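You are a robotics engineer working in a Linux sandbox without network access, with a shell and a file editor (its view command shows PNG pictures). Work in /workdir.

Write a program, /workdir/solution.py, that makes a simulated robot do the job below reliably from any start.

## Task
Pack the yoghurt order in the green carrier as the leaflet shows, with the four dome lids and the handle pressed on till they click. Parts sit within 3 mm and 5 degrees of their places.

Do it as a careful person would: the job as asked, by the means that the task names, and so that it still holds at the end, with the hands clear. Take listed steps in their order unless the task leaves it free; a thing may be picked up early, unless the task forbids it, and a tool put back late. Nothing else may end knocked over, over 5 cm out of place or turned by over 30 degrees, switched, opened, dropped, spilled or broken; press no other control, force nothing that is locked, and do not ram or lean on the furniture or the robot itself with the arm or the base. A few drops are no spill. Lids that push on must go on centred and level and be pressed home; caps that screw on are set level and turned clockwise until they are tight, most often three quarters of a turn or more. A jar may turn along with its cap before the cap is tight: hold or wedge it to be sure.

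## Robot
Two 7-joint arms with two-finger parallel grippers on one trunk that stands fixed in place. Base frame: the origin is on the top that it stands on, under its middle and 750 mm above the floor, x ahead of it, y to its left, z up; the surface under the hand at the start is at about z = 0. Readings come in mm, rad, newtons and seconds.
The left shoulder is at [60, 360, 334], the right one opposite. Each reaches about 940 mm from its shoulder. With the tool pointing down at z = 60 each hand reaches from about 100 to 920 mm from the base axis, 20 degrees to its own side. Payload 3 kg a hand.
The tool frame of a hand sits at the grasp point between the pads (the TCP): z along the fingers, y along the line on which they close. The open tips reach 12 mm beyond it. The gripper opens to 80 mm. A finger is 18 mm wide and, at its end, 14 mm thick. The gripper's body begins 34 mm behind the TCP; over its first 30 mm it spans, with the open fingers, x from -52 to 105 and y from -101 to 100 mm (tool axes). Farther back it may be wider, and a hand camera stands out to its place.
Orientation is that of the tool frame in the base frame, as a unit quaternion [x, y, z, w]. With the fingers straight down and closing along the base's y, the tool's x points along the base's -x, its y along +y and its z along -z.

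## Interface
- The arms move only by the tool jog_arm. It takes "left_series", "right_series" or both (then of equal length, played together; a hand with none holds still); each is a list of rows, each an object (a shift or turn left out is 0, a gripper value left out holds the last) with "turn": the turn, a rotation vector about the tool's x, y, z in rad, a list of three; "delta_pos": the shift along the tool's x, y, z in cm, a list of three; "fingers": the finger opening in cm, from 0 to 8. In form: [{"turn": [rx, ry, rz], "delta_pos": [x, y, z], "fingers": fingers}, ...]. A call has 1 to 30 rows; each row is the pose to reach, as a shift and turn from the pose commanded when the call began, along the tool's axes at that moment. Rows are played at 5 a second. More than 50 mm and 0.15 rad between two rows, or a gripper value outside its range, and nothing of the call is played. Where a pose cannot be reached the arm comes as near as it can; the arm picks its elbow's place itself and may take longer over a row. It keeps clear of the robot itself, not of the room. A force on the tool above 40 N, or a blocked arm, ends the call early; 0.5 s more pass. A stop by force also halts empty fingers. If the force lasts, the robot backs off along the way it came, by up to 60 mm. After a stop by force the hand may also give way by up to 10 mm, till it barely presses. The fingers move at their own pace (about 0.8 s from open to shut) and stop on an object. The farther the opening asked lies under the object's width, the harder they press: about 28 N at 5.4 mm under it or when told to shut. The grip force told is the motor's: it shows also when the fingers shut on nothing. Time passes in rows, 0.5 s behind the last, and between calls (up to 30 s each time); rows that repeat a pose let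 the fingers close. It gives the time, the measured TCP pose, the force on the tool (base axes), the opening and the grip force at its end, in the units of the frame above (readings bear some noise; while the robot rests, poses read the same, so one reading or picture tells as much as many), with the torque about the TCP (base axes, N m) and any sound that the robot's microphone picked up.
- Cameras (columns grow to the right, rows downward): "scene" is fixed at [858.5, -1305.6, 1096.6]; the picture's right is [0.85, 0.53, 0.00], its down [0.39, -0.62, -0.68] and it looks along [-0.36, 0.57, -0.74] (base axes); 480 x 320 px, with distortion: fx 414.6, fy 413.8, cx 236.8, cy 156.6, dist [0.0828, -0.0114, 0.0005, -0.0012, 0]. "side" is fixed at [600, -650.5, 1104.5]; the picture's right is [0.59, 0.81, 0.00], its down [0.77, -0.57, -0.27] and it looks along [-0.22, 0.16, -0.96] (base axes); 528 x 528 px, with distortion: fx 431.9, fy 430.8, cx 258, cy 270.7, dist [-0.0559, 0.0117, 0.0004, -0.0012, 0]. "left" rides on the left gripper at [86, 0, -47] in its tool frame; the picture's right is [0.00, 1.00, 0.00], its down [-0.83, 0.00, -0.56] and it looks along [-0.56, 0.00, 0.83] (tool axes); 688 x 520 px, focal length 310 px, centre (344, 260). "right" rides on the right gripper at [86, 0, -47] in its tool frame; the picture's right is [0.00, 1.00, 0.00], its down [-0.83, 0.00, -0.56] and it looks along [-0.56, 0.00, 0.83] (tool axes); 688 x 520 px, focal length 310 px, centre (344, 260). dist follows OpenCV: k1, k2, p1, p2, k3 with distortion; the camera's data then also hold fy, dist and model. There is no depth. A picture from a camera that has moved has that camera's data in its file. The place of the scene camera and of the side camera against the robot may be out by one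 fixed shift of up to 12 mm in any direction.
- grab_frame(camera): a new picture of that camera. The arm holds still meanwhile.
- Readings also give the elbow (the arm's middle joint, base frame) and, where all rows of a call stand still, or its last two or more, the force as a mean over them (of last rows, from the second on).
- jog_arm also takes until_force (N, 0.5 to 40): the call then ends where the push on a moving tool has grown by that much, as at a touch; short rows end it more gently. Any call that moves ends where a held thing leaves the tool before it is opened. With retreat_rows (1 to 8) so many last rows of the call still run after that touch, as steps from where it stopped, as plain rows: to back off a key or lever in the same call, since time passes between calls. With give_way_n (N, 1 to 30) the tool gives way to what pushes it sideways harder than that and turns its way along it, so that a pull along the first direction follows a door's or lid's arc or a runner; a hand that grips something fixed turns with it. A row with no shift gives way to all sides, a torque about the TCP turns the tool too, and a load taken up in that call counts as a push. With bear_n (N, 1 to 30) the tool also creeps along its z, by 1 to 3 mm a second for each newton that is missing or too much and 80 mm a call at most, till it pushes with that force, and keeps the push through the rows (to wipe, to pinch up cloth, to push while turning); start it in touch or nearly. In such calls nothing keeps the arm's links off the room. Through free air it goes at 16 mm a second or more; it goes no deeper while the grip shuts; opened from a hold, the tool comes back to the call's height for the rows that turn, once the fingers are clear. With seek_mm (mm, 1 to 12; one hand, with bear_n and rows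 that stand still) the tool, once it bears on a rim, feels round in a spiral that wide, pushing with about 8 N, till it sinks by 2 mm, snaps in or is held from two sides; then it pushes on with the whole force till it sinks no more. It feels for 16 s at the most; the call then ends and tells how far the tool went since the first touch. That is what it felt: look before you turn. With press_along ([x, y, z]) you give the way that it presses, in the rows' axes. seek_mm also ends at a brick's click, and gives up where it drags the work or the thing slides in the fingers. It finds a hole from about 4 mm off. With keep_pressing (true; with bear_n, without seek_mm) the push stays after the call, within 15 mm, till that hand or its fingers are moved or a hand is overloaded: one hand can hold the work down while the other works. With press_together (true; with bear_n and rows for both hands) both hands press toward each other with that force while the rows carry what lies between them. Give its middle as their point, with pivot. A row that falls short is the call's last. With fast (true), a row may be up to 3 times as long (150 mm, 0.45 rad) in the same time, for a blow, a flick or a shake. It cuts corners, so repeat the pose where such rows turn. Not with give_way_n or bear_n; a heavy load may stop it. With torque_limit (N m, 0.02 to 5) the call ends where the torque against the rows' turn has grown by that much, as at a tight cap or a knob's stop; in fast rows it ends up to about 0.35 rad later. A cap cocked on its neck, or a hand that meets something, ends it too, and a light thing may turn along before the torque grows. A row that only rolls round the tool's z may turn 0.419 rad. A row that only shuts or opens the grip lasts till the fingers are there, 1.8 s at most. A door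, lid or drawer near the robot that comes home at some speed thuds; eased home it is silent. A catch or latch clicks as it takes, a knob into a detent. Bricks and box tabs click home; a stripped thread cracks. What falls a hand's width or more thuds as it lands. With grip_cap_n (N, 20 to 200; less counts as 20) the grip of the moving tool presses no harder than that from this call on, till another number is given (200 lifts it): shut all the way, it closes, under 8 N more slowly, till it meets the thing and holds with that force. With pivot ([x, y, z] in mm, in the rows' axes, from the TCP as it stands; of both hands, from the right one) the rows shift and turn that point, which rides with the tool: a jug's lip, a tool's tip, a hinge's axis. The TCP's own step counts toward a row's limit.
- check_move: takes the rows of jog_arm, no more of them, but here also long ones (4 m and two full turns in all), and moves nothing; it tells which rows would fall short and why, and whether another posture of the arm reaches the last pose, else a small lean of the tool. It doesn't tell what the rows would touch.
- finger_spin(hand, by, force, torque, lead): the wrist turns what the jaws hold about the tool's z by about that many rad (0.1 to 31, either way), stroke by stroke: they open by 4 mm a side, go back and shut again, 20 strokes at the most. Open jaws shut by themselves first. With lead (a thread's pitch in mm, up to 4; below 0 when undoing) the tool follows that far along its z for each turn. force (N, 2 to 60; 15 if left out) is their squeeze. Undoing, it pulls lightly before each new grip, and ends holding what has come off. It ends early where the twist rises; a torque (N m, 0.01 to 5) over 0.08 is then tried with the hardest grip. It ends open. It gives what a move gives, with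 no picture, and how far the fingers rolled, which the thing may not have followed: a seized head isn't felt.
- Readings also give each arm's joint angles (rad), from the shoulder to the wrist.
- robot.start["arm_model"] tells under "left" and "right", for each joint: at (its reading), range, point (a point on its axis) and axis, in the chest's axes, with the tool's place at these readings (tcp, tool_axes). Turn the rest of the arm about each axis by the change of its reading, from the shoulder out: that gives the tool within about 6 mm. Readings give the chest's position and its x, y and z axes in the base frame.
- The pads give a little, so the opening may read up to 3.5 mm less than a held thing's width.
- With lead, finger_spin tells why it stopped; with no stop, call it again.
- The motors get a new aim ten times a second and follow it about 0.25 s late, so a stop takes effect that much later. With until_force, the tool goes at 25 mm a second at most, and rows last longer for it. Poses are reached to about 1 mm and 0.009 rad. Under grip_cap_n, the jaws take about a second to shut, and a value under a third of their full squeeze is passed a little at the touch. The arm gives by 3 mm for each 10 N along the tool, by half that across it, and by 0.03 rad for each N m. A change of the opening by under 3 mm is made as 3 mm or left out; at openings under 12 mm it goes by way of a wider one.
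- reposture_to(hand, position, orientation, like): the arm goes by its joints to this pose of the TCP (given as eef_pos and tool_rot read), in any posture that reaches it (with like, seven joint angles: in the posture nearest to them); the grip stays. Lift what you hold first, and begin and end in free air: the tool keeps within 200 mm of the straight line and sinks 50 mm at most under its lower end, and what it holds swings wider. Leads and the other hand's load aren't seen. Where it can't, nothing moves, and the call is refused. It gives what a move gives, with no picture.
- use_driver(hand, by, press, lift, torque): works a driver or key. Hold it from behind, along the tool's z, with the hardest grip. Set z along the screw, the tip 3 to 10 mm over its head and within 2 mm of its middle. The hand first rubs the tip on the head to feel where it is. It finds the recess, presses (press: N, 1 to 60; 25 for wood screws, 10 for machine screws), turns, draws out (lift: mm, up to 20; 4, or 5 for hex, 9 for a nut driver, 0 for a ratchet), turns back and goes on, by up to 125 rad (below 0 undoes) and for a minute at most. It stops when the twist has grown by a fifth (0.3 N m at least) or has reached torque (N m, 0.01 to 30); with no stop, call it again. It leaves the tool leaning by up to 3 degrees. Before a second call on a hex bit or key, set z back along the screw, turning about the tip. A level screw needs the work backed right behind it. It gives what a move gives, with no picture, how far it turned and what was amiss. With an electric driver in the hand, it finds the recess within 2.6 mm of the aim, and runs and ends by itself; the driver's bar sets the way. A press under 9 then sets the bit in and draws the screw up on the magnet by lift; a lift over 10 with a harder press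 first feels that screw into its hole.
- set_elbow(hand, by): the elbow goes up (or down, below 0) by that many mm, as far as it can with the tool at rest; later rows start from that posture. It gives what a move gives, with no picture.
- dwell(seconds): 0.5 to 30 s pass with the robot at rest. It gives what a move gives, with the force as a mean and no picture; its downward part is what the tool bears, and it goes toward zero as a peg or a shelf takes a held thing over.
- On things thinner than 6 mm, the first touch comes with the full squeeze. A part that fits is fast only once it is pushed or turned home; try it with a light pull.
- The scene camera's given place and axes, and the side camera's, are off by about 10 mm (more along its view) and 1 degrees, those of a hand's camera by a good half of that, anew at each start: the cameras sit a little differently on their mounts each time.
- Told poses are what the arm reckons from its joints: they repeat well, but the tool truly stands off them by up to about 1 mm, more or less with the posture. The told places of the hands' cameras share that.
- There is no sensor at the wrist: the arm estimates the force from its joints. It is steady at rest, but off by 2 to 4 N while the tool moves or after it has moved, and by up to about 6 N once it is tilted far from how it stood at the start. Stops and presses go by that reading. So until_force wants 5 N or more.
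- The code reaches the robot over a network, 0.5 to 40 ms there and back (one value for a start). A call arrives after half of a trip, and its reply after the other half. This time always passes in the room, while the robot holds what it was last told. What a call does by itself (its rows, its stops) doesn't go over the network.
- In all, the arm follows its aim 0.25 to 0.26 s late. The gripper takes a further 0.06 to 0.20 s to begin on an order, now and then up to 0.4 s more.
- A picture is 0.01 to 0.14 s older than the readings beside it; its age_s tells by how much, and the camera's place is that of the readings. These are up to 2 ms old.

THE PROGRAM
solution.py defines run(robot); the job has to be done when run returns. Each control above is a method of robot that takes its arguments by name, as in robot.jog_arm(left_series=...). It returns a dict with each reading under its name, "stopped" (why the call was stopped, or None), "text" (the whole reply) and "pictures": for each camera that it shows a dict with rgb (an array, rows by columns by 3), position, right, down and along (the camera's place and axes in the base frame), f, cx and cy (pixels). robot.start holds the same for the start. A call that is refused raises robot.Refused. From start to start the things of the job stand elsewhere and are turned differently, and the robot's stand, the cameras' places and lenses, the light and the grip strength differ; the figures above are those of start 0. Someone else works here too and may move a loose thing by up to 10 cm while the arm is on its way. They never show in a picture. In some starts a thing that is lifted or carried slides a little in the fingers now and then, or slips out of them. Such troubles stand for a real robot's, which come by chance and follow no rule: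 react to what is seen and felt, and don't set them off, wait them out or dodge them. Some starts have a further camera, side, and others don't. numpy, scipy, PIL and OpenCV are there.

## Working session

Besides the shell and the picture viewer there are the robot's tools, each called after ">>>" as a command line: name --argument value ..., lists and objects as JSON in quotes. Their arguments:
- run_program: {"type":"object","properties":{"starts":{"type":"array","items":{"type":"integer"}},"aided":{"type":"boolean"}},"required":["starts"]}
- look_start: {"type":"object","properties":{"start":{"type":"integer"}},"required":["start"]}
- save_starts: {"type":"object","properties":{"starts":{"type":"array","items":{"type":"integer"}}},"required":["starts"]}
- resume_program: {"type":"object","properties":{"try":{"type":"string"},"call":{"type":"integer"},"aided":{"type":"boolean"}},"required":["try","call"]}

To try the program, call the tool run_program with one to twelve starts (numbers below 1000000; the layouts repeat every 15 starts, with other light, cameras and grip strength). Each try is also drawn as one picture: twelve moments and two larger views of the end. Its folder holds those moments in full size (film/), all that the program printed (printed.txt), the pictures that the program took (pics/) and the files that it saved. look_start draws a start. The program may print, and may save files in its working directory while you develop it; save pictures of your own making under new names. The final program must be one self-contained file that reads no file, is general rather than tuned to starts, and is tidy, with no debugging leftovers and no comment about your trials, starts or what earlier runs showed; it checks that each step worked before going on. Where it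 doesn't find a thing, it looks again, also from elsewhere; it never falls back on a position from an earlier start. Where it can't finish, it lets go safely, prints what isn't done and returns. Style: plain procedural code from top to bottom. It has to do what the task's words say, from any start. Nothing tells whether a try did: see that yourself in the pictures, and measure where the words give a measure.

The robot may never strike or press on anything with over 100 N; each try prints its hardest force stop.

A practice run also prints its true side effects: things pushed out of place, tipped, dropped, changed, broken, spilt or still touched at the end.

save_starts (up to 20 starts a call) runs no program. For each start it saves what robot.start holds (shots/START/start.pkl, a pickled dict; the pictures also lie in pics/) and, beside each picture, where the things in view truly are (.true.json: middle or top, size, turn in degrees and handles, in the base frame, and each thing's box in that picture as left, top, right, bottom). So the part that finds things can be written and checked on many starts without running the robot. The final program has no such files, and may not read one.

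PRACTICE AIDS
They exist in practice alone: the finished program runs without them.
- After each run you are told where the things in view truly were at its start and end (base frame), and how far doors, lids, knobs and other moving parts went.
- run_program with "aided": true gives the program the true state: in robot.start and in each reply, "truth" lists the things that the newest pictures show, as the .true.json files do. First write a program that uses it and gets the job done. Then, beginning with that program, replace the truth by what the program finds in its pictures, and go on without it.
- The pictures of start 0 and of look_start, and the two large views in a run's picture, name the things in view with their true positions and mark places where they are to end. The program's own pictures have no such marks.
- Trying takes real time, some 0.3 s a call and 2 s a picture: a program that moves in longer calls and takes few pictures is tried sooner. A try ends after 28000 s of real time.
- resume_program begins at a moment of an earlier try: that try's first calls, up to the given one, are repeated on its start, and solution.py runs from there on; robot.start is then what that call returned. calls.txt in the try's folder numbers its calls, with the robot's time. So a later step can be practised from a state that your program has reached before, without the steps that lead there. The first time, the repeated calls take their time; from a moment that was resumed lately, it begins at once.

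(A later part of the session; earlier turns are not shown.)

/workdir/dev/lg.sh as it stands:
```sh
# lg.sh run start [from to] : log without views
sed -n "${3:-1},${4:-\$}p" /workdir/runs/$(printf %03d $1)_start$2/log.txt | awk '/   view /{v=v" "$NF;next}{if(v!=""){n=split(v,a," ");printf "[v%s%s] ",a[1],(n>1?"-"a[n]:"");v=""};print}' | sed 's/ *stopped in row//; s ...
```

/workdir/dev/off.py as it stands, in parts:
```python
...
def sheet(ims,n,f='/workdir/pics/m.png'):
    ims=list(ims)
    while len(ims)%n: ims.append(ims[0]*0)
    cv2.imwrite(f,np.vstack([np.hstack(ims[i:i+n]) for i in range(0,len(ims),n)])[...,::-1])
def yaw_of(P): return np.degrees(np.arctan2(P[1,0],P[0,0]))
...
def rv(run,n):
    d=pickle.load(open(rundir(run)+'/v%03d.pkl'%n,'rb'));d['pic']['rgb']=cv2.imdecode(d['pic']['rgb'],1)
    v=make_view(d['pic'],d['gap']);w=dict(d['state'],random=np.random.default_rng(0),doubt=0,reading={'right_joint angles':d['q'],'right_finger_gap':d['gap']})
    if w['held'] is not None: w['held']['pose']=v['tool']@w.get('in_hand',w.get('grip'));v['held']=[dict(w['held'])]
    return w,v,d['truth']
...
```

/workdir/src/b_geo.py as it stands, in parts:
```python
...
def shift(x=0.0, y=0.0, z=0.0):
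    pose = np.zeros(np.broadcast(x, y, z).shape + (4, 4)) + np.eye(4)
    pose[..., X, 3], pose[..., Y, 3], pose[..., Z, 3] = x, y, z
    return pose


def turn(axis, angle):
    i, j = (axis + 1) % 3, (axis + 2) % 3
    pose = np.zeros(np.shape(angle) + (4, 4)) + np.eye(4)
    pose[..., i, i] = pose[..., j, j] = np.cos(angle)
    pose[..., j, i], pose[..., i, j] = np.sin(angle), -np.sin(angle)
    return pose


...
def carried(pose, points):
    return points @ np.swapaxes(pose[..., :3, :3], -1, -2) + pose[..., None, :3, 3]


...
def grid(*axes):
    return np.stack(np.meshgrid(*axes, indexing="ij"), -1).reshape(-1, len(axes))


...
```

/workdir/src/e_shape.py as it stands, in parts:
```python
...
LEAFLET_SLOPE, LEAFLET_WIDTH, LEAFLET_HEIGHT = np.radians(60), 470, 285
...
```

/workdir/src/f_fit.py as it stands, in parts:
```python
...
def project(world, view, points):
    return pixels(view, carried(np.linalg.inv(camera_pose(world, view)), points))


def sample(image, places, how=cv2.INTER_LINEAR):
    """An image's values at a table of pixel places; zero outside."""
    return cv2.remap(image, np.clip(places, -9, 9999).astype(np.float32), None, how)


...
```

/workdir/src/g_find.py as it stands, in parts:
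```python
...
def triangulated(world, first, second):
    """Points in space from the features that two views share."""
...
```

View /workdir/pics/m.png

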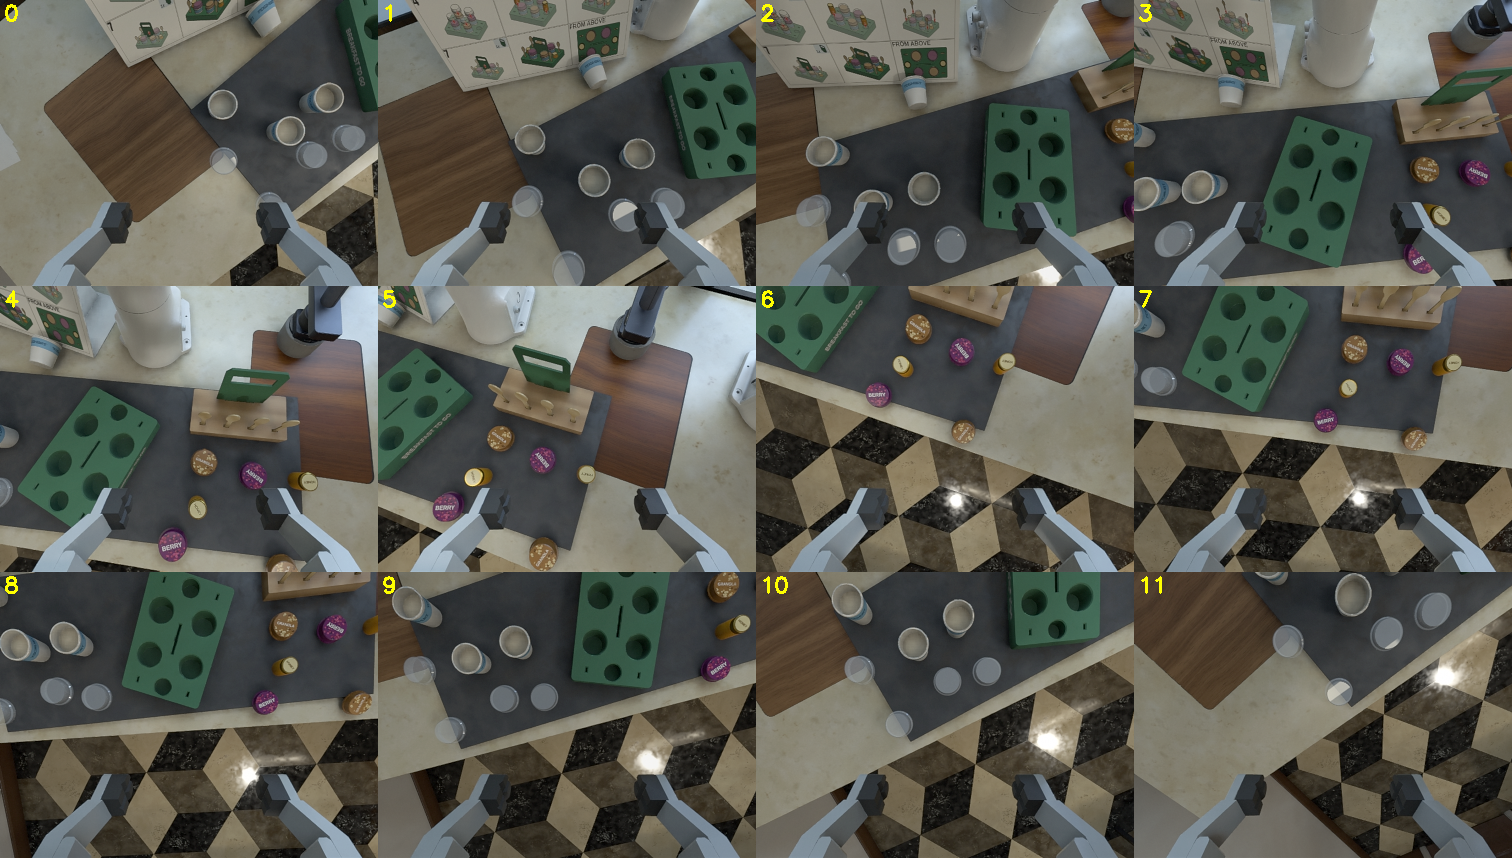

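```bash
cd /workdir; cat > dev/t26.py <<'E'
exec(open('dev/off.py').read())
w,_,_=rv('9:2',41);V=[rv('9:2',i)[1] for i in range(17)]
for i,v in enumerate(V):
    for j in range(max(i-3,0),i):
        P=triangulated(w,v,V[j]);P=P[(P[:,Z]>15)&(P[:,Z]<300)&(np.abs(P[:,X])<400)]
        if len(P)>25: print(i,j,len(P),np.percentile(P,[10,50,90],axis=0).round().ravel())
E
python3 dev/t26.py; grep -h "leaflet" runs/009*/log.txt runs/007*/log.txt
```

```text
1 0 42 [   4. -894.   24.   32. -838.   51.  147. -633.   82.]
2 1 118 [ -16. -850.   38.   28. -771.   80.   84. -566.  127.]
3 2 119 [  36. -722.   31.   63. -575.   50.  341. -206.  121.]
4 2 37 [  62. -619.   30.  339. -208.   31.  358. -188.   58.]
4 3 93 [  58. -662.   29.  338. -206.   30.  366.  -86.   49.]
5 2 28 [ 327. -260.   30.  343. -201.   30.  358. -188.   34.]
5 3 58 [ 308. -376.   29.  347. -188.   30.  365.  -84.   40.]
5 4 77 [ 173. -452.   28.  341. -194.   30.  363.  -88.   41.]
6 3 52 [ 335. -208.   29.  349. -183.   30.  369.  -86.   30.]
6 4 58 [ 334. -213.   29.  352. -189.   30.  366.  -80.   33.]
6 5 51 [ 335. -332.   29.  353. -193.   30.  366.  -86.   30.]
7 4 80 [ 281. -346.   30.  347. -191.   31.  363.  -78.   43.]
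7 5 61 [ 332. -208.   30.  349. -188.   30.  364.  -85.   31.]
7 6 53 [ 333. -212.   29.  351. -191.   30.  363.  -17.   48.]
8 5 51 [ 332. -218.   30.  349. -188.   30.  365.  -86.   40.]
8 6 44 [ 335. -215.   30.  349. -191.   30.  364.  -82.   31.]
8 7 66 [ 334. -284.   30.  349. -188.   30.  366.  -84.   39.]
9 7 32 [ 335. -418.   29.  351. -199.   30.  363. -188.   41.]
9 8 37 [ 336. -460.   30.  355. -204.   30.  375. -185.   45.]
12 9 36 [ 330. -463.   30.  352. -201.   31.  365. -186.   46.]
13 12 48 [ 305. -439.   22.  341. -192.   25.  364. -175.   34.]
16 13 28 [ 249. -387.   28.  346. -190.   30.  367.  -93.   39.]
16 14 27 [  59. -707.   28.   67. -669.   42.  336. -494.   54.]
16 15 70 [  57. -689.   19.  281. -261.   37.  363. -106.   53.]
  51.1 c39 leaflet 511 213 380.81
  49.6 c37 leaflet 1400 345 520.73
  51.5 c37 leaflet 1487 309 487.10
  48.8 c37 leaflet 845 391 396.13
  48.1 c37 leaflet 807 380 376.41
```

```bash
cd /workdir; sh dev/lg.sh 9 1 | grep -vE "see |held |carrier |gripped|lifted" | head -50
```

```text
[v0-16] 49.6 c37 calibrated 0.72 [360.7 -510. 8. ] (array([6.7, 3. , -7.9]), array([0., 0., -0.]))
 49.6 c37 leaflet 1400 345 520.73
 49.6 c37 cands rack [((0.66), 262, -227, 23)]
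 49.6 c37 cands handle [((0.56), 231, -227, 81)]
 49.6 c37 cands spoon [((0.45), 286, -149, 63), ((0.43), 289, -199, 63), ((0.4), 296, -299, 63), ((0.39), 293, -248, 63)]
 49.6 c37 cands pot [((0.66), 386, -804, 38), ((0.64), 379, -709, 38), ((0.61), 243, -794, 39)]
 49.6 c37 cands pot []
 49.6 c37 cands honey [((0.49), 403, -214, 31), ((0.48), 501, -96, 29)]
 49.6 c37 redness [34. 28.4]
 49.6 c37 redness [31.4 24.6]
 49.6 c37 cands berry [((0.44), 378, -301, 18), ((0.39), 368, -134, 18)]
 49.6 c37 cands granola [((0.52), 537, -375, 19), ((0.48), 374, -57, 15)]
 49.6 c37 cands lid [((0.51), 528, -857, 20), ((0.5), 371, -916, 20), ((0.5), 478, -708, 20), ((0.36), 565, -504, 17)]
 49.6 c37 stock 0 {'pot': 1}
[v17-28] 99.3 c62 cands pot []
 99.3 c62 cands pot []
 99.3 c62 stock 30 {'pot': 1}
[v29-40] 121.4 c86 cands pot []
 121.4 c86 cands pot []
 121.4 c86 stock -30 {'pot': 1}
 121.4 c86 PLAN pot (45, 45, 4) [385.5 -803.9 38. ] 0.05 cost 2.10 lean 30.00 w 54 drop 0 True
 143.2 c95 bring ((0.4), 0, array([-0.4, -0. , -0.1, 2.7, 0. , 1. , 0. ]))
 154.6 c102 inserted 0.24 [-1.0, 1.9, -0.5] 57.20
 158.5 c105 confirm 0.68 102 [0.8 -0.4 0.6] 0.81 err [-0.3 0.4 0.8] tilt 0
 158.5 c105 PLAN pot (-45, 45, 4) [379.4 -709. 38.3] 0.33 cost 1.34 lean 10.00 w 54 drop 0 True
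 171.8 c114 bring ((0.5), 0, array([-0.6, -0.1, -0. , 2.8, 0. , 0.6, 0. ]))
 180.2 c120 ! 15 FORCENone [0.1 0.1 -1. ] 
 180.2 c120 inserted 0.98 [-0.2, 1.1, -0.6] 53.80
 184.1 c123 confirm 0.59 122 [-0. -0. 0.5] 0.16 err [-0.6 0.4 0.8] tilt 0
 184.1 c123 PLAN pot (45, -45, 4) [243.1 -793.5 39. ] 0.07 cost 0.91 lean 10.00 w 54 drop 0 True
 197.5 c132 bring ((0.4), 0, array([-0.1, -0. , -0.2, 2.7, -0.1, 0.6, -0.2]))
 207.3 c139 inserted 0.47 [1.7, 1.6, 0.9] 53.00
 211.2 c142 confirm 0.62 122 [0.2 -0.4 0.4] 0.35 err [-0.2 0.4 0.8] tilt 0
 211.2 c142 no plan pot
 218.4 c148 cands pot []
 218.4 c148 cands pot []
 242.0 c172 rack 0.81 323 [-0.1 -0.1 0. ]
 242.0 c172 cands pot []
 242.0 c172 cands pot []
 242.0 c172 no plan pot
 253.4 c178 cands pot []
 253.4 c178 cands pot []
 277.4 c202 rack 0.83 297 [0. 0. -0.1]
 277.4 c202 cands pot []
 277.4 c202 cands pot []
 277.4 c202 no plan pot
 292.2 c208 cands pot []
 292.2 c208 cands pot [((0.42), 294, -490, 29)]
 319.7 c233 rack 0.79 320 [0.2 -0. 0. ]
 319.7 c233 cands pot []
```

```bash
cd /workdir; cat > dev/t27.py <<'E'
exec(open('dev/off.py').read())
ims=[]
for run,n in (('9:1',41),('9:2',41),('9:0',20),('9:5',20)):
    w,_,_=rv(run,n);V=[rv(run,i)[1] for i in range(17)]
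    P=np.vstack([triangulated(w,v,o) for i,v in enumerate(V) for o in V[:i][-3:]]);P=P[(P[:,Z]>70)&(P[:,Z]<300)&(np.abs(P[:,X])<400)]
    best=[]
    for yaw in np.radians(np.arange(-40,41)):
        f=turn(Z,yaw)@turn(Y,LEAFLET_SLOPE);L=P@f[:3,Z]
        for l in L:
            on=np.abs(L-l)<3.5
            if on.sum()>len(best): best=P[on];foot=turn(Z,yaw)@shift(L[on].mean()/np.sin(LEAFLET_SLOPE))
    al=best@foot[:3,Y];F=foot@shift(y=np.median(al))@turn(Y,LEAFLET_SLOPE)
    print(run,len(P),len(best),F[:3,3],yaw_of(foot),np.percentile(al-np.median(al),[0,10,90,100]),best[:,Z].max())
    pts=carried(F,grid(np.arange(-250,40.),np.arange(-330,330.),[0])).reshape(290,660,3)
    tot=0;cnt=1e-3
    for v in V[:4]:
        pl=project(w,v,pts);ok=sample(v['free'],pl)[...,None];tot=tot+ok*sample(v['colour'],pl);cnt=cnt+ok
    im=np.clip(tot/cnt*1.5,0,255).astype('uint8');im[250,::10]=255,0,0;im[::10,330]=255,0,0;ims.append(cv2.resize(im,None,fx=1.3,fy=1.3))
sheet(ims,2)
E
python3 dev/t27.py
```

```text
9:1 260 240 [ 160.55 -733.99    0.  ] 0.0 [-264.76 -206.96   87.5   132.01] 162.64575665451576
9:2 145 127 [  81.19 -731.      0.  ] -13.0 [-188.34 -142.41  169.76  182.88] 138.32653664417035
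9:0 139 115 [ 136.45 -730.78    0.  ] 5.0 [-181.11 -173.56  161.64  179.7 ] 161.70493773505748
9:5 258 212 [ 128.81 -694.19    0.  ] 3.0000000000000004 [-174.44 -143.28  158.78  222.38] 168.22106656633824
```

View /workdir/pics/m.png

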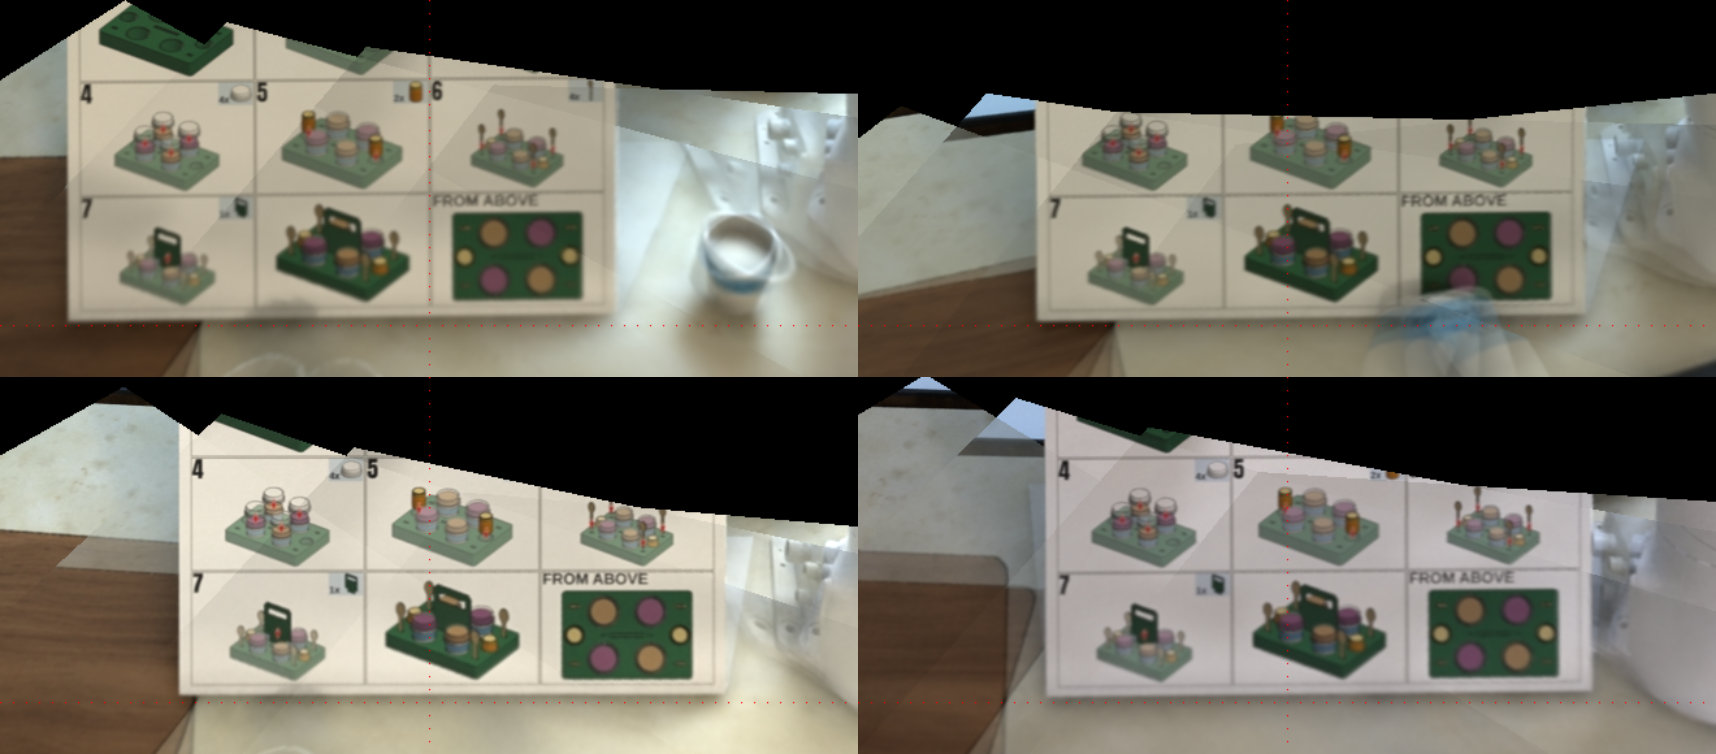

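```bash
cd /workdir; ls; wc -l src/*.py; cat src/a_head.py src/b_geo.py src/c_arm.py
```

```text
__pycache__
data
dev
pics
runs
shots
solution.py
src
start0
truth_all.txt
   11 src/a_head.py
   58 src/b_geo.py
  184 src/c_arm.py
   74 src/d_move.py
  145 src/e_shape.py
  175 src/f_fit.py
  248 src/g_find.py
  189 src/h_plan.py
  138 src/i_see.py
  212 src/j_do.py
   41 src/k_job.py
 1475 total
"""Packs the yoghurt order with the right arm, guided by the camera on its hand.

Lengths are in mm. A pose is a 4 x 4 matrix in the base frame. A part's own frame sits in the
middle of its foot with z up. All that is known of the robot and the table is kept in one
dict, `world`.
"""
import cv2
import numpy as np
from scipy.spatial import ConvexHull, cKDTree
from scipy.spatial.transform import Rotation

# ---------------------------------------------------------------- poses

X, Y, Z = 0, 1, 2


def shift(x=0.0, y=0.0, z=0.0):
    pose = np.zeros(np.broadcast(x, y, z).shape + (4, 4)) + np.eye(4)
    pose[..., X, 3], pose[..., Y, 3], pose[..., Z, 3] = x, y, z
    return pose


def turn(axis, angle):
    i, j = (axis + 1) % 3, (axis + 2) % 3
    pose = np.zeros(np.shape(angle) + (4, 4)) + np.eye(4)
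    pose[..., i, i] = pose[..., j, j] = np.cos(angle)
    pose[..., j, i], pose[..., i, j] = np.sin(angle), -np.sin(angle)
    return pose


def stepped(pose, step, pivot=None):
    """The pose shifted by step[:3] and turned about a pivot by the rotation vector step[3:]."""
    pivot = pose[:3, 3] if pivot is None else pivot
    move = shift(*(pivot + step[:3]))
    move[:3, :3] = Rotation.from_rotvec(step[3:]).as_matrix()
    return move @ shift(*-pivot) @ pose


def between(start, end):
    """The shift and rotation vector that lead from one pose to another, in the first's axes."""
    move = np.linalg.inv(start) @ end
    return move[:3, 3], Rotation.from_matrix(move[:3, :3]).as_rotvec()


def carried(pose, points):
    return points @ np.swapaxes(pose[..., :3, :3], -1, -2) + pose[..., None, :3, 3]


def norm(vectors):
    return np.sqrt((vectors * vectors).sum(-1))


def tilt(pose):
    return np.degrees(np.arccos(np.clip(pose[..., Z, Z], -1, 1)))


def grid(*axes):
    return np.stack(np.meshgrid(*axes, indexing="ij"), -1).reshape(-1, len(axes))


def span(low, high, step):
    return np.linspace(low, high, int(np.ceil((high - low) / step)) + 1)


def pointing_down(yaw, lean):
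    """Tool axes. At yaw 0 the camera is on the robot's side; a lean raises the camera's side."""
    return turn(Z, np.radians(yaw)) @ turn(Y, np.pi + np.radians(lean))


# ---------------------------------------------------------------- the arm and its clearance

SHOULDER = np.array([60.0, -360.0, 334.0])
JOINT_LOW = np.array([-2.862, -1.728, -2.862, 0.105, -2.862, -0.576, -3.648])
JOINT_HIGH = np.array([2.862, 1.728, 2.862, 3.037, 2.862, 3.124, 2.077])
WRIST_ROLLS = np.linspace(-3.5, 1.95, 130)
ELBOW_LEAST_X, ELBOW_LEAST_Z = -100.0, 440.0  # a wall stands behind the arm, and the leaflet beside it
SELF_MARGIN = 40  # the robot keeps this far from itself
CAMERA = np.array([[0, -0.827, -0.562, 85.8], [1, 0, 0, 0], [0, -0.562, 0.827, -47.4], [0, 0, 0, 1]])


def arm_frames(joints):
    """Frames of the upper arm, the elbow, the wrist and the tool."""
    q = np.moveaxis(joints, -1, 0)
    upper = shift(*SHOULDER) @ turn(Z, q[0]) @ turn(Y, q[1]) @ turn(Z, q[2])
    elbow = upper @ shift(82.5, 0, 316) @ turn(Y, q[3])
    wrist = elbow @ shift(-82.5, 0, 384) @ turn(Z, q[4]) @ turn(Y, q[5])
    return upper, elbow, wrist, wrist @ shift(-88, 0, 207) @ turn(Z, q[6])


def postures(tool):
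    """Joint angles that reach a tool pose, four for each wrist roll; NaN where there are none."""
    wrist = tool[..., None, :, :] @ turn(Z, -WRIST_ROLLS) @ shift(88, 0, -207)
    axes, reach = wrist[..., :3, :3], wrist[..., :3, 3] - SHOULDER
    seen = np.einsum("...ij,...i->...j", axes, reach)
    upper, fore = np.hypot(82.5, 316), np.hypot(82.5, 384)
    found = []
    with np.errstate(invalid="ignore", divide="ignore"):
        inner = np.arccos((upper ** 2 + fore ** 2 - norm(reach) ** 2) / (2 * upper * fore))
        q4 = np.pi + np.arctan(82.5 / 316) + np.arctan(82.5 / 384) - inner
        across = 82.5 * np.cos(q4) - 316 * np.sin(q4) - 82.5
        along = 82.5 * np.sin(q4) + 316 * np.cos(q4) + 384
        for side in (1, -1):
            swing = np.arccos(along / np.hypot(seen[..., X], seen[..., Z]))
            q6 = (np.arctan2(-seen[..., X], seen[..., Z]) + side * swing + 2) % (2 * np.pi) - 2
            ahead = np.cos(q6) * seen[..., X] + np.sin(q6) * seen[..., Z]
            q5 = -np.arctan2(seen[..., Y] / across, ahead / across)
            m = axes @ (turn(Y, -q6) @ turn(Z, -q5) @ turn(Y, -q4))[..., :3, :3]
            for s in (1, -1):
                q1 = np.arctan2(s * m[..., Y, Z], s * m[..., X, Z])
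                q3 = np.arctan2(s * m[..., Z, Y], -s * m[..., Z, X])
                q2 = s * np.arccos(m[..., Z, Z])
                found.append(np.stack([q1, q2, q3, q4, q5, q6, WRIST_ROLLS + 0 * q4], -1))
    return np.concatenate(found, -2)


def joint_room(joints):
    return np.nan_to_num(np.minimum(joints - JOINT_LOW, JOINT_HIGH - joints), nan=-1.0)


def arm_room(world, joints):
    """How far the arm's links stay from the wall, the table, the things and the robot itself."""
    upper, elbow, wrist, tool = arm_frames(joints)
    upper_end = (upper @ shift(z=316))[..., :3, 3]
    wall = np.minimum(upper_end[..., X], elbow[..., X, 3]) - ELBOW_LEAST_X
    moving = np.concatenate([
        carried(elbow, np.array([[-82.5, 0, 200], [-82.5, 0, 290]])),
        carried(wrist, np.array([[0, 0, 0], [-88, 0, -25], [-88, 0, 60.0]])),
        carried(tool, np.array([[0, 65, -68], [0, -65, -68], [85, 0, -72], [0, 0, -15.0]]))], -2)
    radii = np.array([62, 70, 62, 52, 55, 42, 42, 32, 35])
    posts = np.array([[60, -360, z] for z in (40, 110, 180, 260, 334)]
                     + [[0, 0, z] for z in range(40, 800, 60)], float)
    links = carried(upper, np.array([[0, 0, 90], [0, 0, 180.0]]))
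    own = np.minimum(norm(moving[..., None, :] - posts).min(-1) - 76 - SELF_MARGIN,
                     norm(moving[..., 2:, None, :] - links[..., None, :, :]).min((-1, -2))[..., None] - 50 - SELF_MARGIN)
    things = world["tree"].query(moving[..., :5, :])[0] - radii[:5]
    table = moving[..., :5, Z] - radii[:5] - world["floor"]
    return np.minimum.reduce([wall + 10, upper_end[..., Z] - ELBOW_LEAST_Z + 10,
                              (own - radii).min(-1), things.min(-1), table.min(-1)])


def hand_boxes(gap):
    """The hand as boxes in the tool frame, each from its low to its high corner; fingers first."""
    g = gap / 2
    finger = np.array([[[-9, g, -7], [9, g + 14, 12]], [[-10, g + 2, -16], [10, g + 19, -7]],
                       [[-11, g + 6, -36], [11, g + 27, -16]]])
    body = np.array([[[-22, -96, -50], [22, 96, -34]], [[-29, -103, -105], [29, 103, -44]],
                     [[-53, -19, -105], [-28, 19, -44]], [[28, -24, -105], [106, 24, -46]]])
    return np.concatenate([finger, finger * [1, -1, 1], body])


def box_corners(boxes):
    picks = grid([0, 1], [0, 1], [0, 1])
    return boxes[:, picks, [X, Y, Z]]


def hand_room(tools, boxes, cloud, floor):
    """For each tool pose, how far the boxes stay from the points of a cloud and from the floor."""
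    middles, halves = boxes.mean(1), np.abs(boxes[:, 1] - boxes[:, 0]) / 2
    corners = box_corners(boxes).reshape(-1, 3)
    low, high = corners.min(0) - 30, corners.max(0) + 30
    room = []
    for tool in tools.reshape(-1, 4, 4):
        points = (cloud - tool[:3, 3]) @ tool[:3, :3]
        points = points[((points > low) & (points < high)).all(1)]
        beyond = np.abs(points[:, None] - middles) - halves
        gaps = norm(np.maximum(beyond, 0)) + np.minimum(beyond.max(-1), 0)
        room.append(min(gaps.min(initial=30), carried(tool, corners)[:, Z].min() - floor))
    return np.reshape(room, tools.shape[:-2])


def best_posture(world, tools, near):
    """A posture at the first tool pose from which the others can be reached, and its cost."""
    joints = postures(tools)
    room = joint_room(joints)
    margin = np.minimum(room[0].min(-1), room[:, :, 3:].min((0, 2)))
    usable = np.flatnonzero(margin > 0.05)
    if len(usable) == 0:
        return None, np.inf
    joints, margin = joints[:, usable], margin[usable]
    clear = arm_room(world, joints).min(0)
    cost = (40 * np.maximum(0.25 - margin, 0) ** 2 / 0.25 + np.maximum(50 - clear, 0) / 20
            + 3 * (np.abs(joints[0, :, 4]) > 1.7)
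            + np.abs(joints[0]) @ [0.1, 0, 0.35, 0, 0.9, 0, 0] + np.abs(joints[0] - near).sum(-1) / 10)
    cost[clear < 10] = np.inf
    return joints[0, np.argmin(cost)], cost.min()


def way_is_clear(world, start, end):
    """Whether the arm can go straight from one posture to another, the tool staying fairly level."""
    share = np.linspace(0, 1, int(np.abs(end - start).max() / 0.06) + 3)[:, None]
    joints = start + share * (end - start)
    tools = arm_frames(joints)[3]
    path = tools[:, :3, 3]
    leans = 180 - tilt(tools)
    if (norm(path - path[0] - share * (path[-1] - path[0])).max() > 130
            or path[:, Z].min() < min(path[0, Z], path[-1, Z]) - 35
            or leans.max() > max(leans[0], leans[-1], 40) + 10):
        return False
    arm = arm_room(world, joints)
    if arm.min() < min(arm[0], arm[-1], 20) - 5:
        return False
    hand = hand_room(tools, moving_boxes(world), world["cloud"], world["floor"])
    ease = np.minimum(norm(path - path[0]) / 8 + hand[0], norm(path - path[-1]) / 8 + hand[-1]) - 3
    return (hand >= np.minimum(ease, 15)).all()


def find_way(world, goal, straight):
    """Postures to pass through to the goal posture, or None; the straight way only if that is allowed.

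    Ways are grown from both ends till two of them meet.
    """
    start = np.array(world["reading"]["right_joint angles"])
    if straight and way_is_clear(world, start, goal):
        return [goal]
    trees = [[start]], [[goal]]
    for attempt in range(500):
        ends = [tree[world["random"].integers(len(tree))][-1] for tree in trees]
        via = random_posture(world, *ends, min(0.4 + attempt / 60, 1.5))
        if via is None:
            continue
        links = [next((way + [via] for way in sorted(tree, key=lambda way: norm(way[-1] - via) + len(way) / 3)[:3]
                       if way_is_clear(world, way[-1], via)), None) for tree in trees]
        if all(links):
            return shortened(world, links[0] + links[1][-2::-1], straight)
        for tree, link in zip(trees, links):
            tree += [link] if link else []
    return None


def shortened(world, way, straight):
    """The way after its start, without the postures that can be left out."""
    for i in range(len(way) - 2, 0, -1):
        if (straight or len(way) > 3) and way_is_clear(world, way[i - 1], way[i + 1]):
            del way[i]
    return way[1:]


def random_posture(world, start, goal, spread):
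    """A posture in free air somewhere above the way between two others, or None."""
    random = world["random"]
    middle = start + random.uniform(0, 1) * (goal - start)
    tool = arm_frames(middle)[3]
    tool[Z, 3] = np.clip(tool[Z, 3], arm_frames(np.array([start, goal]))[3][:, Z, 3].min(), 350)
    lift = [30, 0, 60, 0, 0, 0] + random.normal(0, [40, 40, 35, 0.12, 0.12, 0.25])
    tool = stepped(tool, spread * lift)
    joints = postures(tool)
    joints = joints[joint_room(joints).min(-1) > 0.06]
    joints = joints[arm_room(world, joints) > 20]
    if len(joints) == 0 or hand_room(tool, moving_boxes(world), world["cloud"], world["floor"]) < 20:
        return None
    return joints[np.argmin(norm(joints - middle))]
```

```bash
cd /workdir; cat src/d_move.py src/e_shape.py
```

```text
# ---------------------------------------------------------------- moving


def note(world, reply):
    """Keeps a reply's readings, and tells whether its move ran to the end."""
    world["reading"] = reply
    world["clicks"] += "snap" in str(reply.get("heard", ""))
    shift_off, turn_off = between(world["aim"], tool_pose(world))
    if reply["stopped"] or norm(shift_off) > 2.5 or norm(turn_off) > 0.025:
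        world["aim"] = tool_pose(world)
        return False
    return True


def tool_pose(world, hand="right"):
    pose = shift(*world["reading"][hand + "_eef_pos"])
    pose[:3, :3] = Rotation.from_quat(world["reading"][hand + "_tool_rot"]).as_matrix()
    return pose


def finger_gap(world):
    return world["reading"]["right_finger_gap"]


def straight_rows(start, end, step):
    move, spin = between(start, end)
    count = int(min(max(norm(move) / step, norm(spin) / 0.12), 29)) + 1
    return [{"delta_pos": list(move * i / count / 10), "turn": list(spin * i / count)}
            for i in range(1, count + 1)]


def glide(world, target, step=25, **options):
    """Moves the tool along a straight line, and tells whether it got there."""
    rows = straight_rows(world["aim"], target, step)
    world["aim"] = target
    return note(world, world["robot"].jog_arm(right_series=rows, **options))


def set_fingers(world, gap, force=20):
    rows = [{"fingers": gap / 10}] * 2
    note(world, world["robot"].jog_arm(right_series=rows, grip_cap_n=force))


def swing(world, joints):
    """Moves the arm by its joints, and tells whether it got there. The robot may refuse the way."""
    tool = arm_frames(joints)[3]
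    reply = world["robot"].reposture_to(hand="right", position=list(tool[:3, 3]), like=list(joints),
                                        orientation=list(Rotation.from_matrix(tool[:3, :3]).as_quat()))
    world["aim"] = tool
    return note(world, reply)


def travel(world, goal):
    """Takes the arm through free air to a posture, and tells whether it got there."""
    for straight in (True, False, False):
        way = find_way(world, goal, straight)
        try:
            return way is not None and all(swing(world, joints) for joints in way)
        except world["robot"].Refused:
            trace("   REFUSED", np.array(world["reading"]["right_joint angles"]), way)
            continue
    return False


def park_left_arm(world):
    """Takes the left hand up and away to its own side."""
    for place in (None, (500, 350)):
        start = tool_pose(world, "left")
        end = start.copy()
        end[:3, 3] = *(place or start[:2, 3]), 350
        note(world, world["robot"].jog_arm(left_series=straight_rows(start, end, 40)))
    return tool_pose(world, "left")[Y, 3] > 250


# ---------------------------------------------------------------- shapes of the things

MAT_TOP = 8.0

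# Round parts: the outline as (radius, height) from foot to top, and the circles that show as edges.
PROFILES = {
    "pot": [(21, 0), (27, 57), (29, 57), (29, 60)],
    "berry": [(23.5, 0), (23.5, 7), (28.5, 7), (28.5, 9), (25, 9), (25, 21.6)],
    "lid": [(31.4, 0), (31.4, 6.5), (28.5, 8.4), (26.5, 23.2)],
    "honey": [(17, 0), (17, 35), (16.4, 35), (16.4, 45)],
}
RINGS = {
    "pot": [(21.1, 0.4), (24.7, 33.5), (26.6, 53), (29, 57), (29.1, 59.7), (26.1, 60)],
    "berry": [(28.5, 7), (28.5, 9.2), (25.3, 9.3), (24.9, 21.6)],
    "lid": [(31.2, 0.3), (31.4, 6.4), (28.5, 8.4), (26.5, 23.3)],
    "honey": [(17, 0.9), (16.8, 35.8), (16.6, 43.8), (14.1, 45)],
}
PROFILES["granola"], RINGS["granola"] = PROFILES["berry"], RINGS["berry"]

# Flat parts stand in their x-z plane: their thickness, and the right half of their outline from the foot up.
PLATES = {
    "spoon": (2.0, [(4, 0), (4.8, 2), (4.25, 60), (5.2, 64.5), (9, 70.5), (11, 76), (12, 83), (11.3, 89.5),
                    (8.5, 95), (3.5, 99.5)]),
    "handle": (4.0, [(30, 0), (30, 26), (50, 26), (50, 130), (40, 140)]),
}
HANDLE_HOLE = [(36, 122), (36, 100)]

# Blocks: length, width, height, and their openings as (x, y, radius) or (x, y, half length, half width).
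POT_POCKETS = [(45 * i, 45 * j) for i in (1, -1) for j in (1, -1)]
HONEY_POCKETS = [(101, 0), (-101, 0)]
SPOON_SLOTS = [(101 * i, 55 * j) for i in (1, -1) for j in (1, -1)]
RACK_SLOTS = {"spoon": [(x, -30) for x in (-75, -25, 25, 75)], "handle": [(0, 30)]}
BLOCKS = {
    "carrier": (250, 170, 34, [(*p, 25.1) for p in POT_POCKETS] + [(*p, 17.7) for p in HONEY_POCKETS]
                + [(*p, 5.3, 1.7) for p in SPOON_SLOTS] + [(0, 0, 30.4, 2.25)]),
    "rack": (200, 96, 30, []),
}
CHAMFER = 1.6

# The leaflet is on a wedge that faces along its x. Its frame is in the middle of the lower edge.
LEAFLET_SLOPE, LEAFLET_WIDTH, LEAFLET_HEIGHT = np.radians(60), 470, 285


def centre(thing):
    return (thing["pose"] @ [0, 0, HEIGHTS[thing["kind"]] / 2, 1])[:3]


def circle(x, y, z, radius, count):
    """Points on a level circle, and its direction at each."""
    a = np.arange(count) * 2 * np.pi / count
    return (np.c_[x + radius * np.cos(a), y + radius * np.sin(a), z + 0 * a], np.c_[-np.sin(a), np.cos(a), 0 * a])


def line(start, end, step):
    count = max(round(norm(end - start) / step), 1)
    share = (np.arange(count)[:, None] + 0.5) / count
    return start + share * (end - start), (end - start) / norm(end - start) + 0 * share


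def joined(pieces):
    return tuple(np.concatenate(column) for column in zip(*pieces))


def polygon(corners, step):
    return joined([line(a, b, step) for a, b in zip(corners, np.roll(corners, -1, 0))])


def rectangle(x, y, z, a, b, step):
    return polygon(np.array([[x + a, y + b, z], [x - a, y + b, z], [x - a, y - b, z], [x + a, y - b, z]], float), step)


def mirrored(half):
    """The corners of a flat part's outline, from its right half."""
    return np.insert(np.vstack([half, np.multiply(half[::-1], [-1, 1])]).astype(float), Y, 0, 1)


def edges(kind, eye):
    """Points on the edges that show from an eye, and the edges' directions; all in the thing's frame."""
    if kind in BLOCKS:
        length, width, top, openings = BLOCKS[kind]
        return joined([rectangle(0, 0, top, length / 2, width / 2, 8)] + [
            circle(x, y, top - CHAMFER, size[0], 24) if len(size) == 1 else rectangle(x, y, top - CHAMFER, *size, 5)
            for x, y, *size in openings])
    if kind in PLATES:
        thickness, half = PLATES[kind]
        loop = mirrored(half)
        points, ways = joined([polygon(loop, 4), line(loop[-1], loop[0], 1)] if kind == "spoon" else
                              [polygon(loop, 6), polygon(mirrored(HANDLE_HOLE), 6)])
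        rim_shows = (np.cross(ways, [0, -1, 0]) * (eye - points)).sum(1) > 0
        face = np.array([0, np.copysign(thickness / 2, eye[Y]), 0])
        return joined([(points + face, ways), (points[rim_shows] - face, ways[rim_shows])])
    pieces = [circle(0, 0, z, r, 36) for r, z in RINGS[kind]]
    profile = PROFILES[kind]
    for (r0, z0), (r1, z1) in zip(profile, profile[1:]):
        reach = r0 + (r1 - r0) / max(z1 - z0, 1e-6) * (eye[Z] - z0)
        if z1 - z0 > 5 and abs(reach) < norm(eye[:2]):
            for a in np.arctan2(eye[Y], eye[X]) + np.arccos(reach / norm(eye[:2])) * np.array([1, -1]):
                out = np.array([np.cos(a), np.sin(a), 0])
                pieces.append(line(r0 * out + [0, 0, z0], r1 * out + [0, 0, z1], 3.5))
    points, ways = joined(pieces)
    shown = faces_eye(kind, points, eye) | (kind == "lid")
    return points[shown], ways[shown]


def faces_eye(kind, points, eye):
    """Which points of a round part its own body does not hide."""
    rays = (eye - points) / norm(eye - points)[:, None]
    probes = points + np.array([1.5, 3, 6, 10, 15, 21, 28, 36, 46, 58])[:, None, None] * rays
    radii, levels = np.transpose(PROFILES[kind])
    solid = np.interp(probes[..., Z], levels, radii, left=0, right=0)
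    return (norm(probes[..., :2]) > solid - 0.5).all(0)


def surface(kind):
    """Points all over a thing's surface, in its frame."""
    if kind == "leaflet":
        points = grid(span(0, 1, 0.1), span(-0.5, 0.5, 0.025), span(0, 1, 0.04))
        back, side, level = points[(points[:, X] == 0) | (np.abs(points[:, Y]) == 0.5)].T
        depth = LEAFLET_HEIGHT / np.tan(LEAFLET_SLOPE)
        return np.c_[-depth * (level + back * (1 - level)), LEAFLET_WIDTH * side, LEAFLET_HEIGHT * level]
    if kind in BLOCKS:
        length, width, top, _ = BLOCKS[kind]
        return np.vstack([grid(span(-length / 2, length / 2, 11), span(-width / 2, width / 2, 11), [top])]
                         + [rectangle(0, 0, z, length / 2, width / 2, 8)[0] for z in span(0, top, 12)])
    if kind in PLATES:
        thickness, half = PLATES[kind]
        return np.vstack([polygon(mirrored(half) * [share, 1, 1] + [0, y, 0], 6)[0] for y in (thickness / 2, -thickness / 2)
                          for share in span(0, 1, 12 / np.max(half, 0)[0])[1:]])
    radii, levels = np.transpose(PROFILES[kind])
    bands = [(np.interp(z, levels, radii), z) for z in span(0, levels[-1], 11)[1:-1]]
    tops = [(r, levels[-1]) for r in span(0, radii[-1], 11)[:-1]]
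    return np.vstack([circle(0, 0, z, r, int(r) + 2)[0] for r, z in PROFILES[kind] + bands + tops])


def hull_planes(points):
    return np.unique(ConvexHull(points).equations.round(3), axis=0)


KINDS = [*PROFILES, *PLATES, *BLOCKS, "leaflet"]
SURFACES = {kind: surface(kind) for kind in KINDS}
HEIGHTS = {kind: SURFACES[kind][:, Z].max() for kind in KINDS}
HULLS = {kind: hull_planes(np.vstack([circle(0, 0, z, r + 0.5, 12)[0] for r, z in PROFILES[kind]])
                           if kind in PROFILES else SURFACES[kind]) for kind in KINDS}
```

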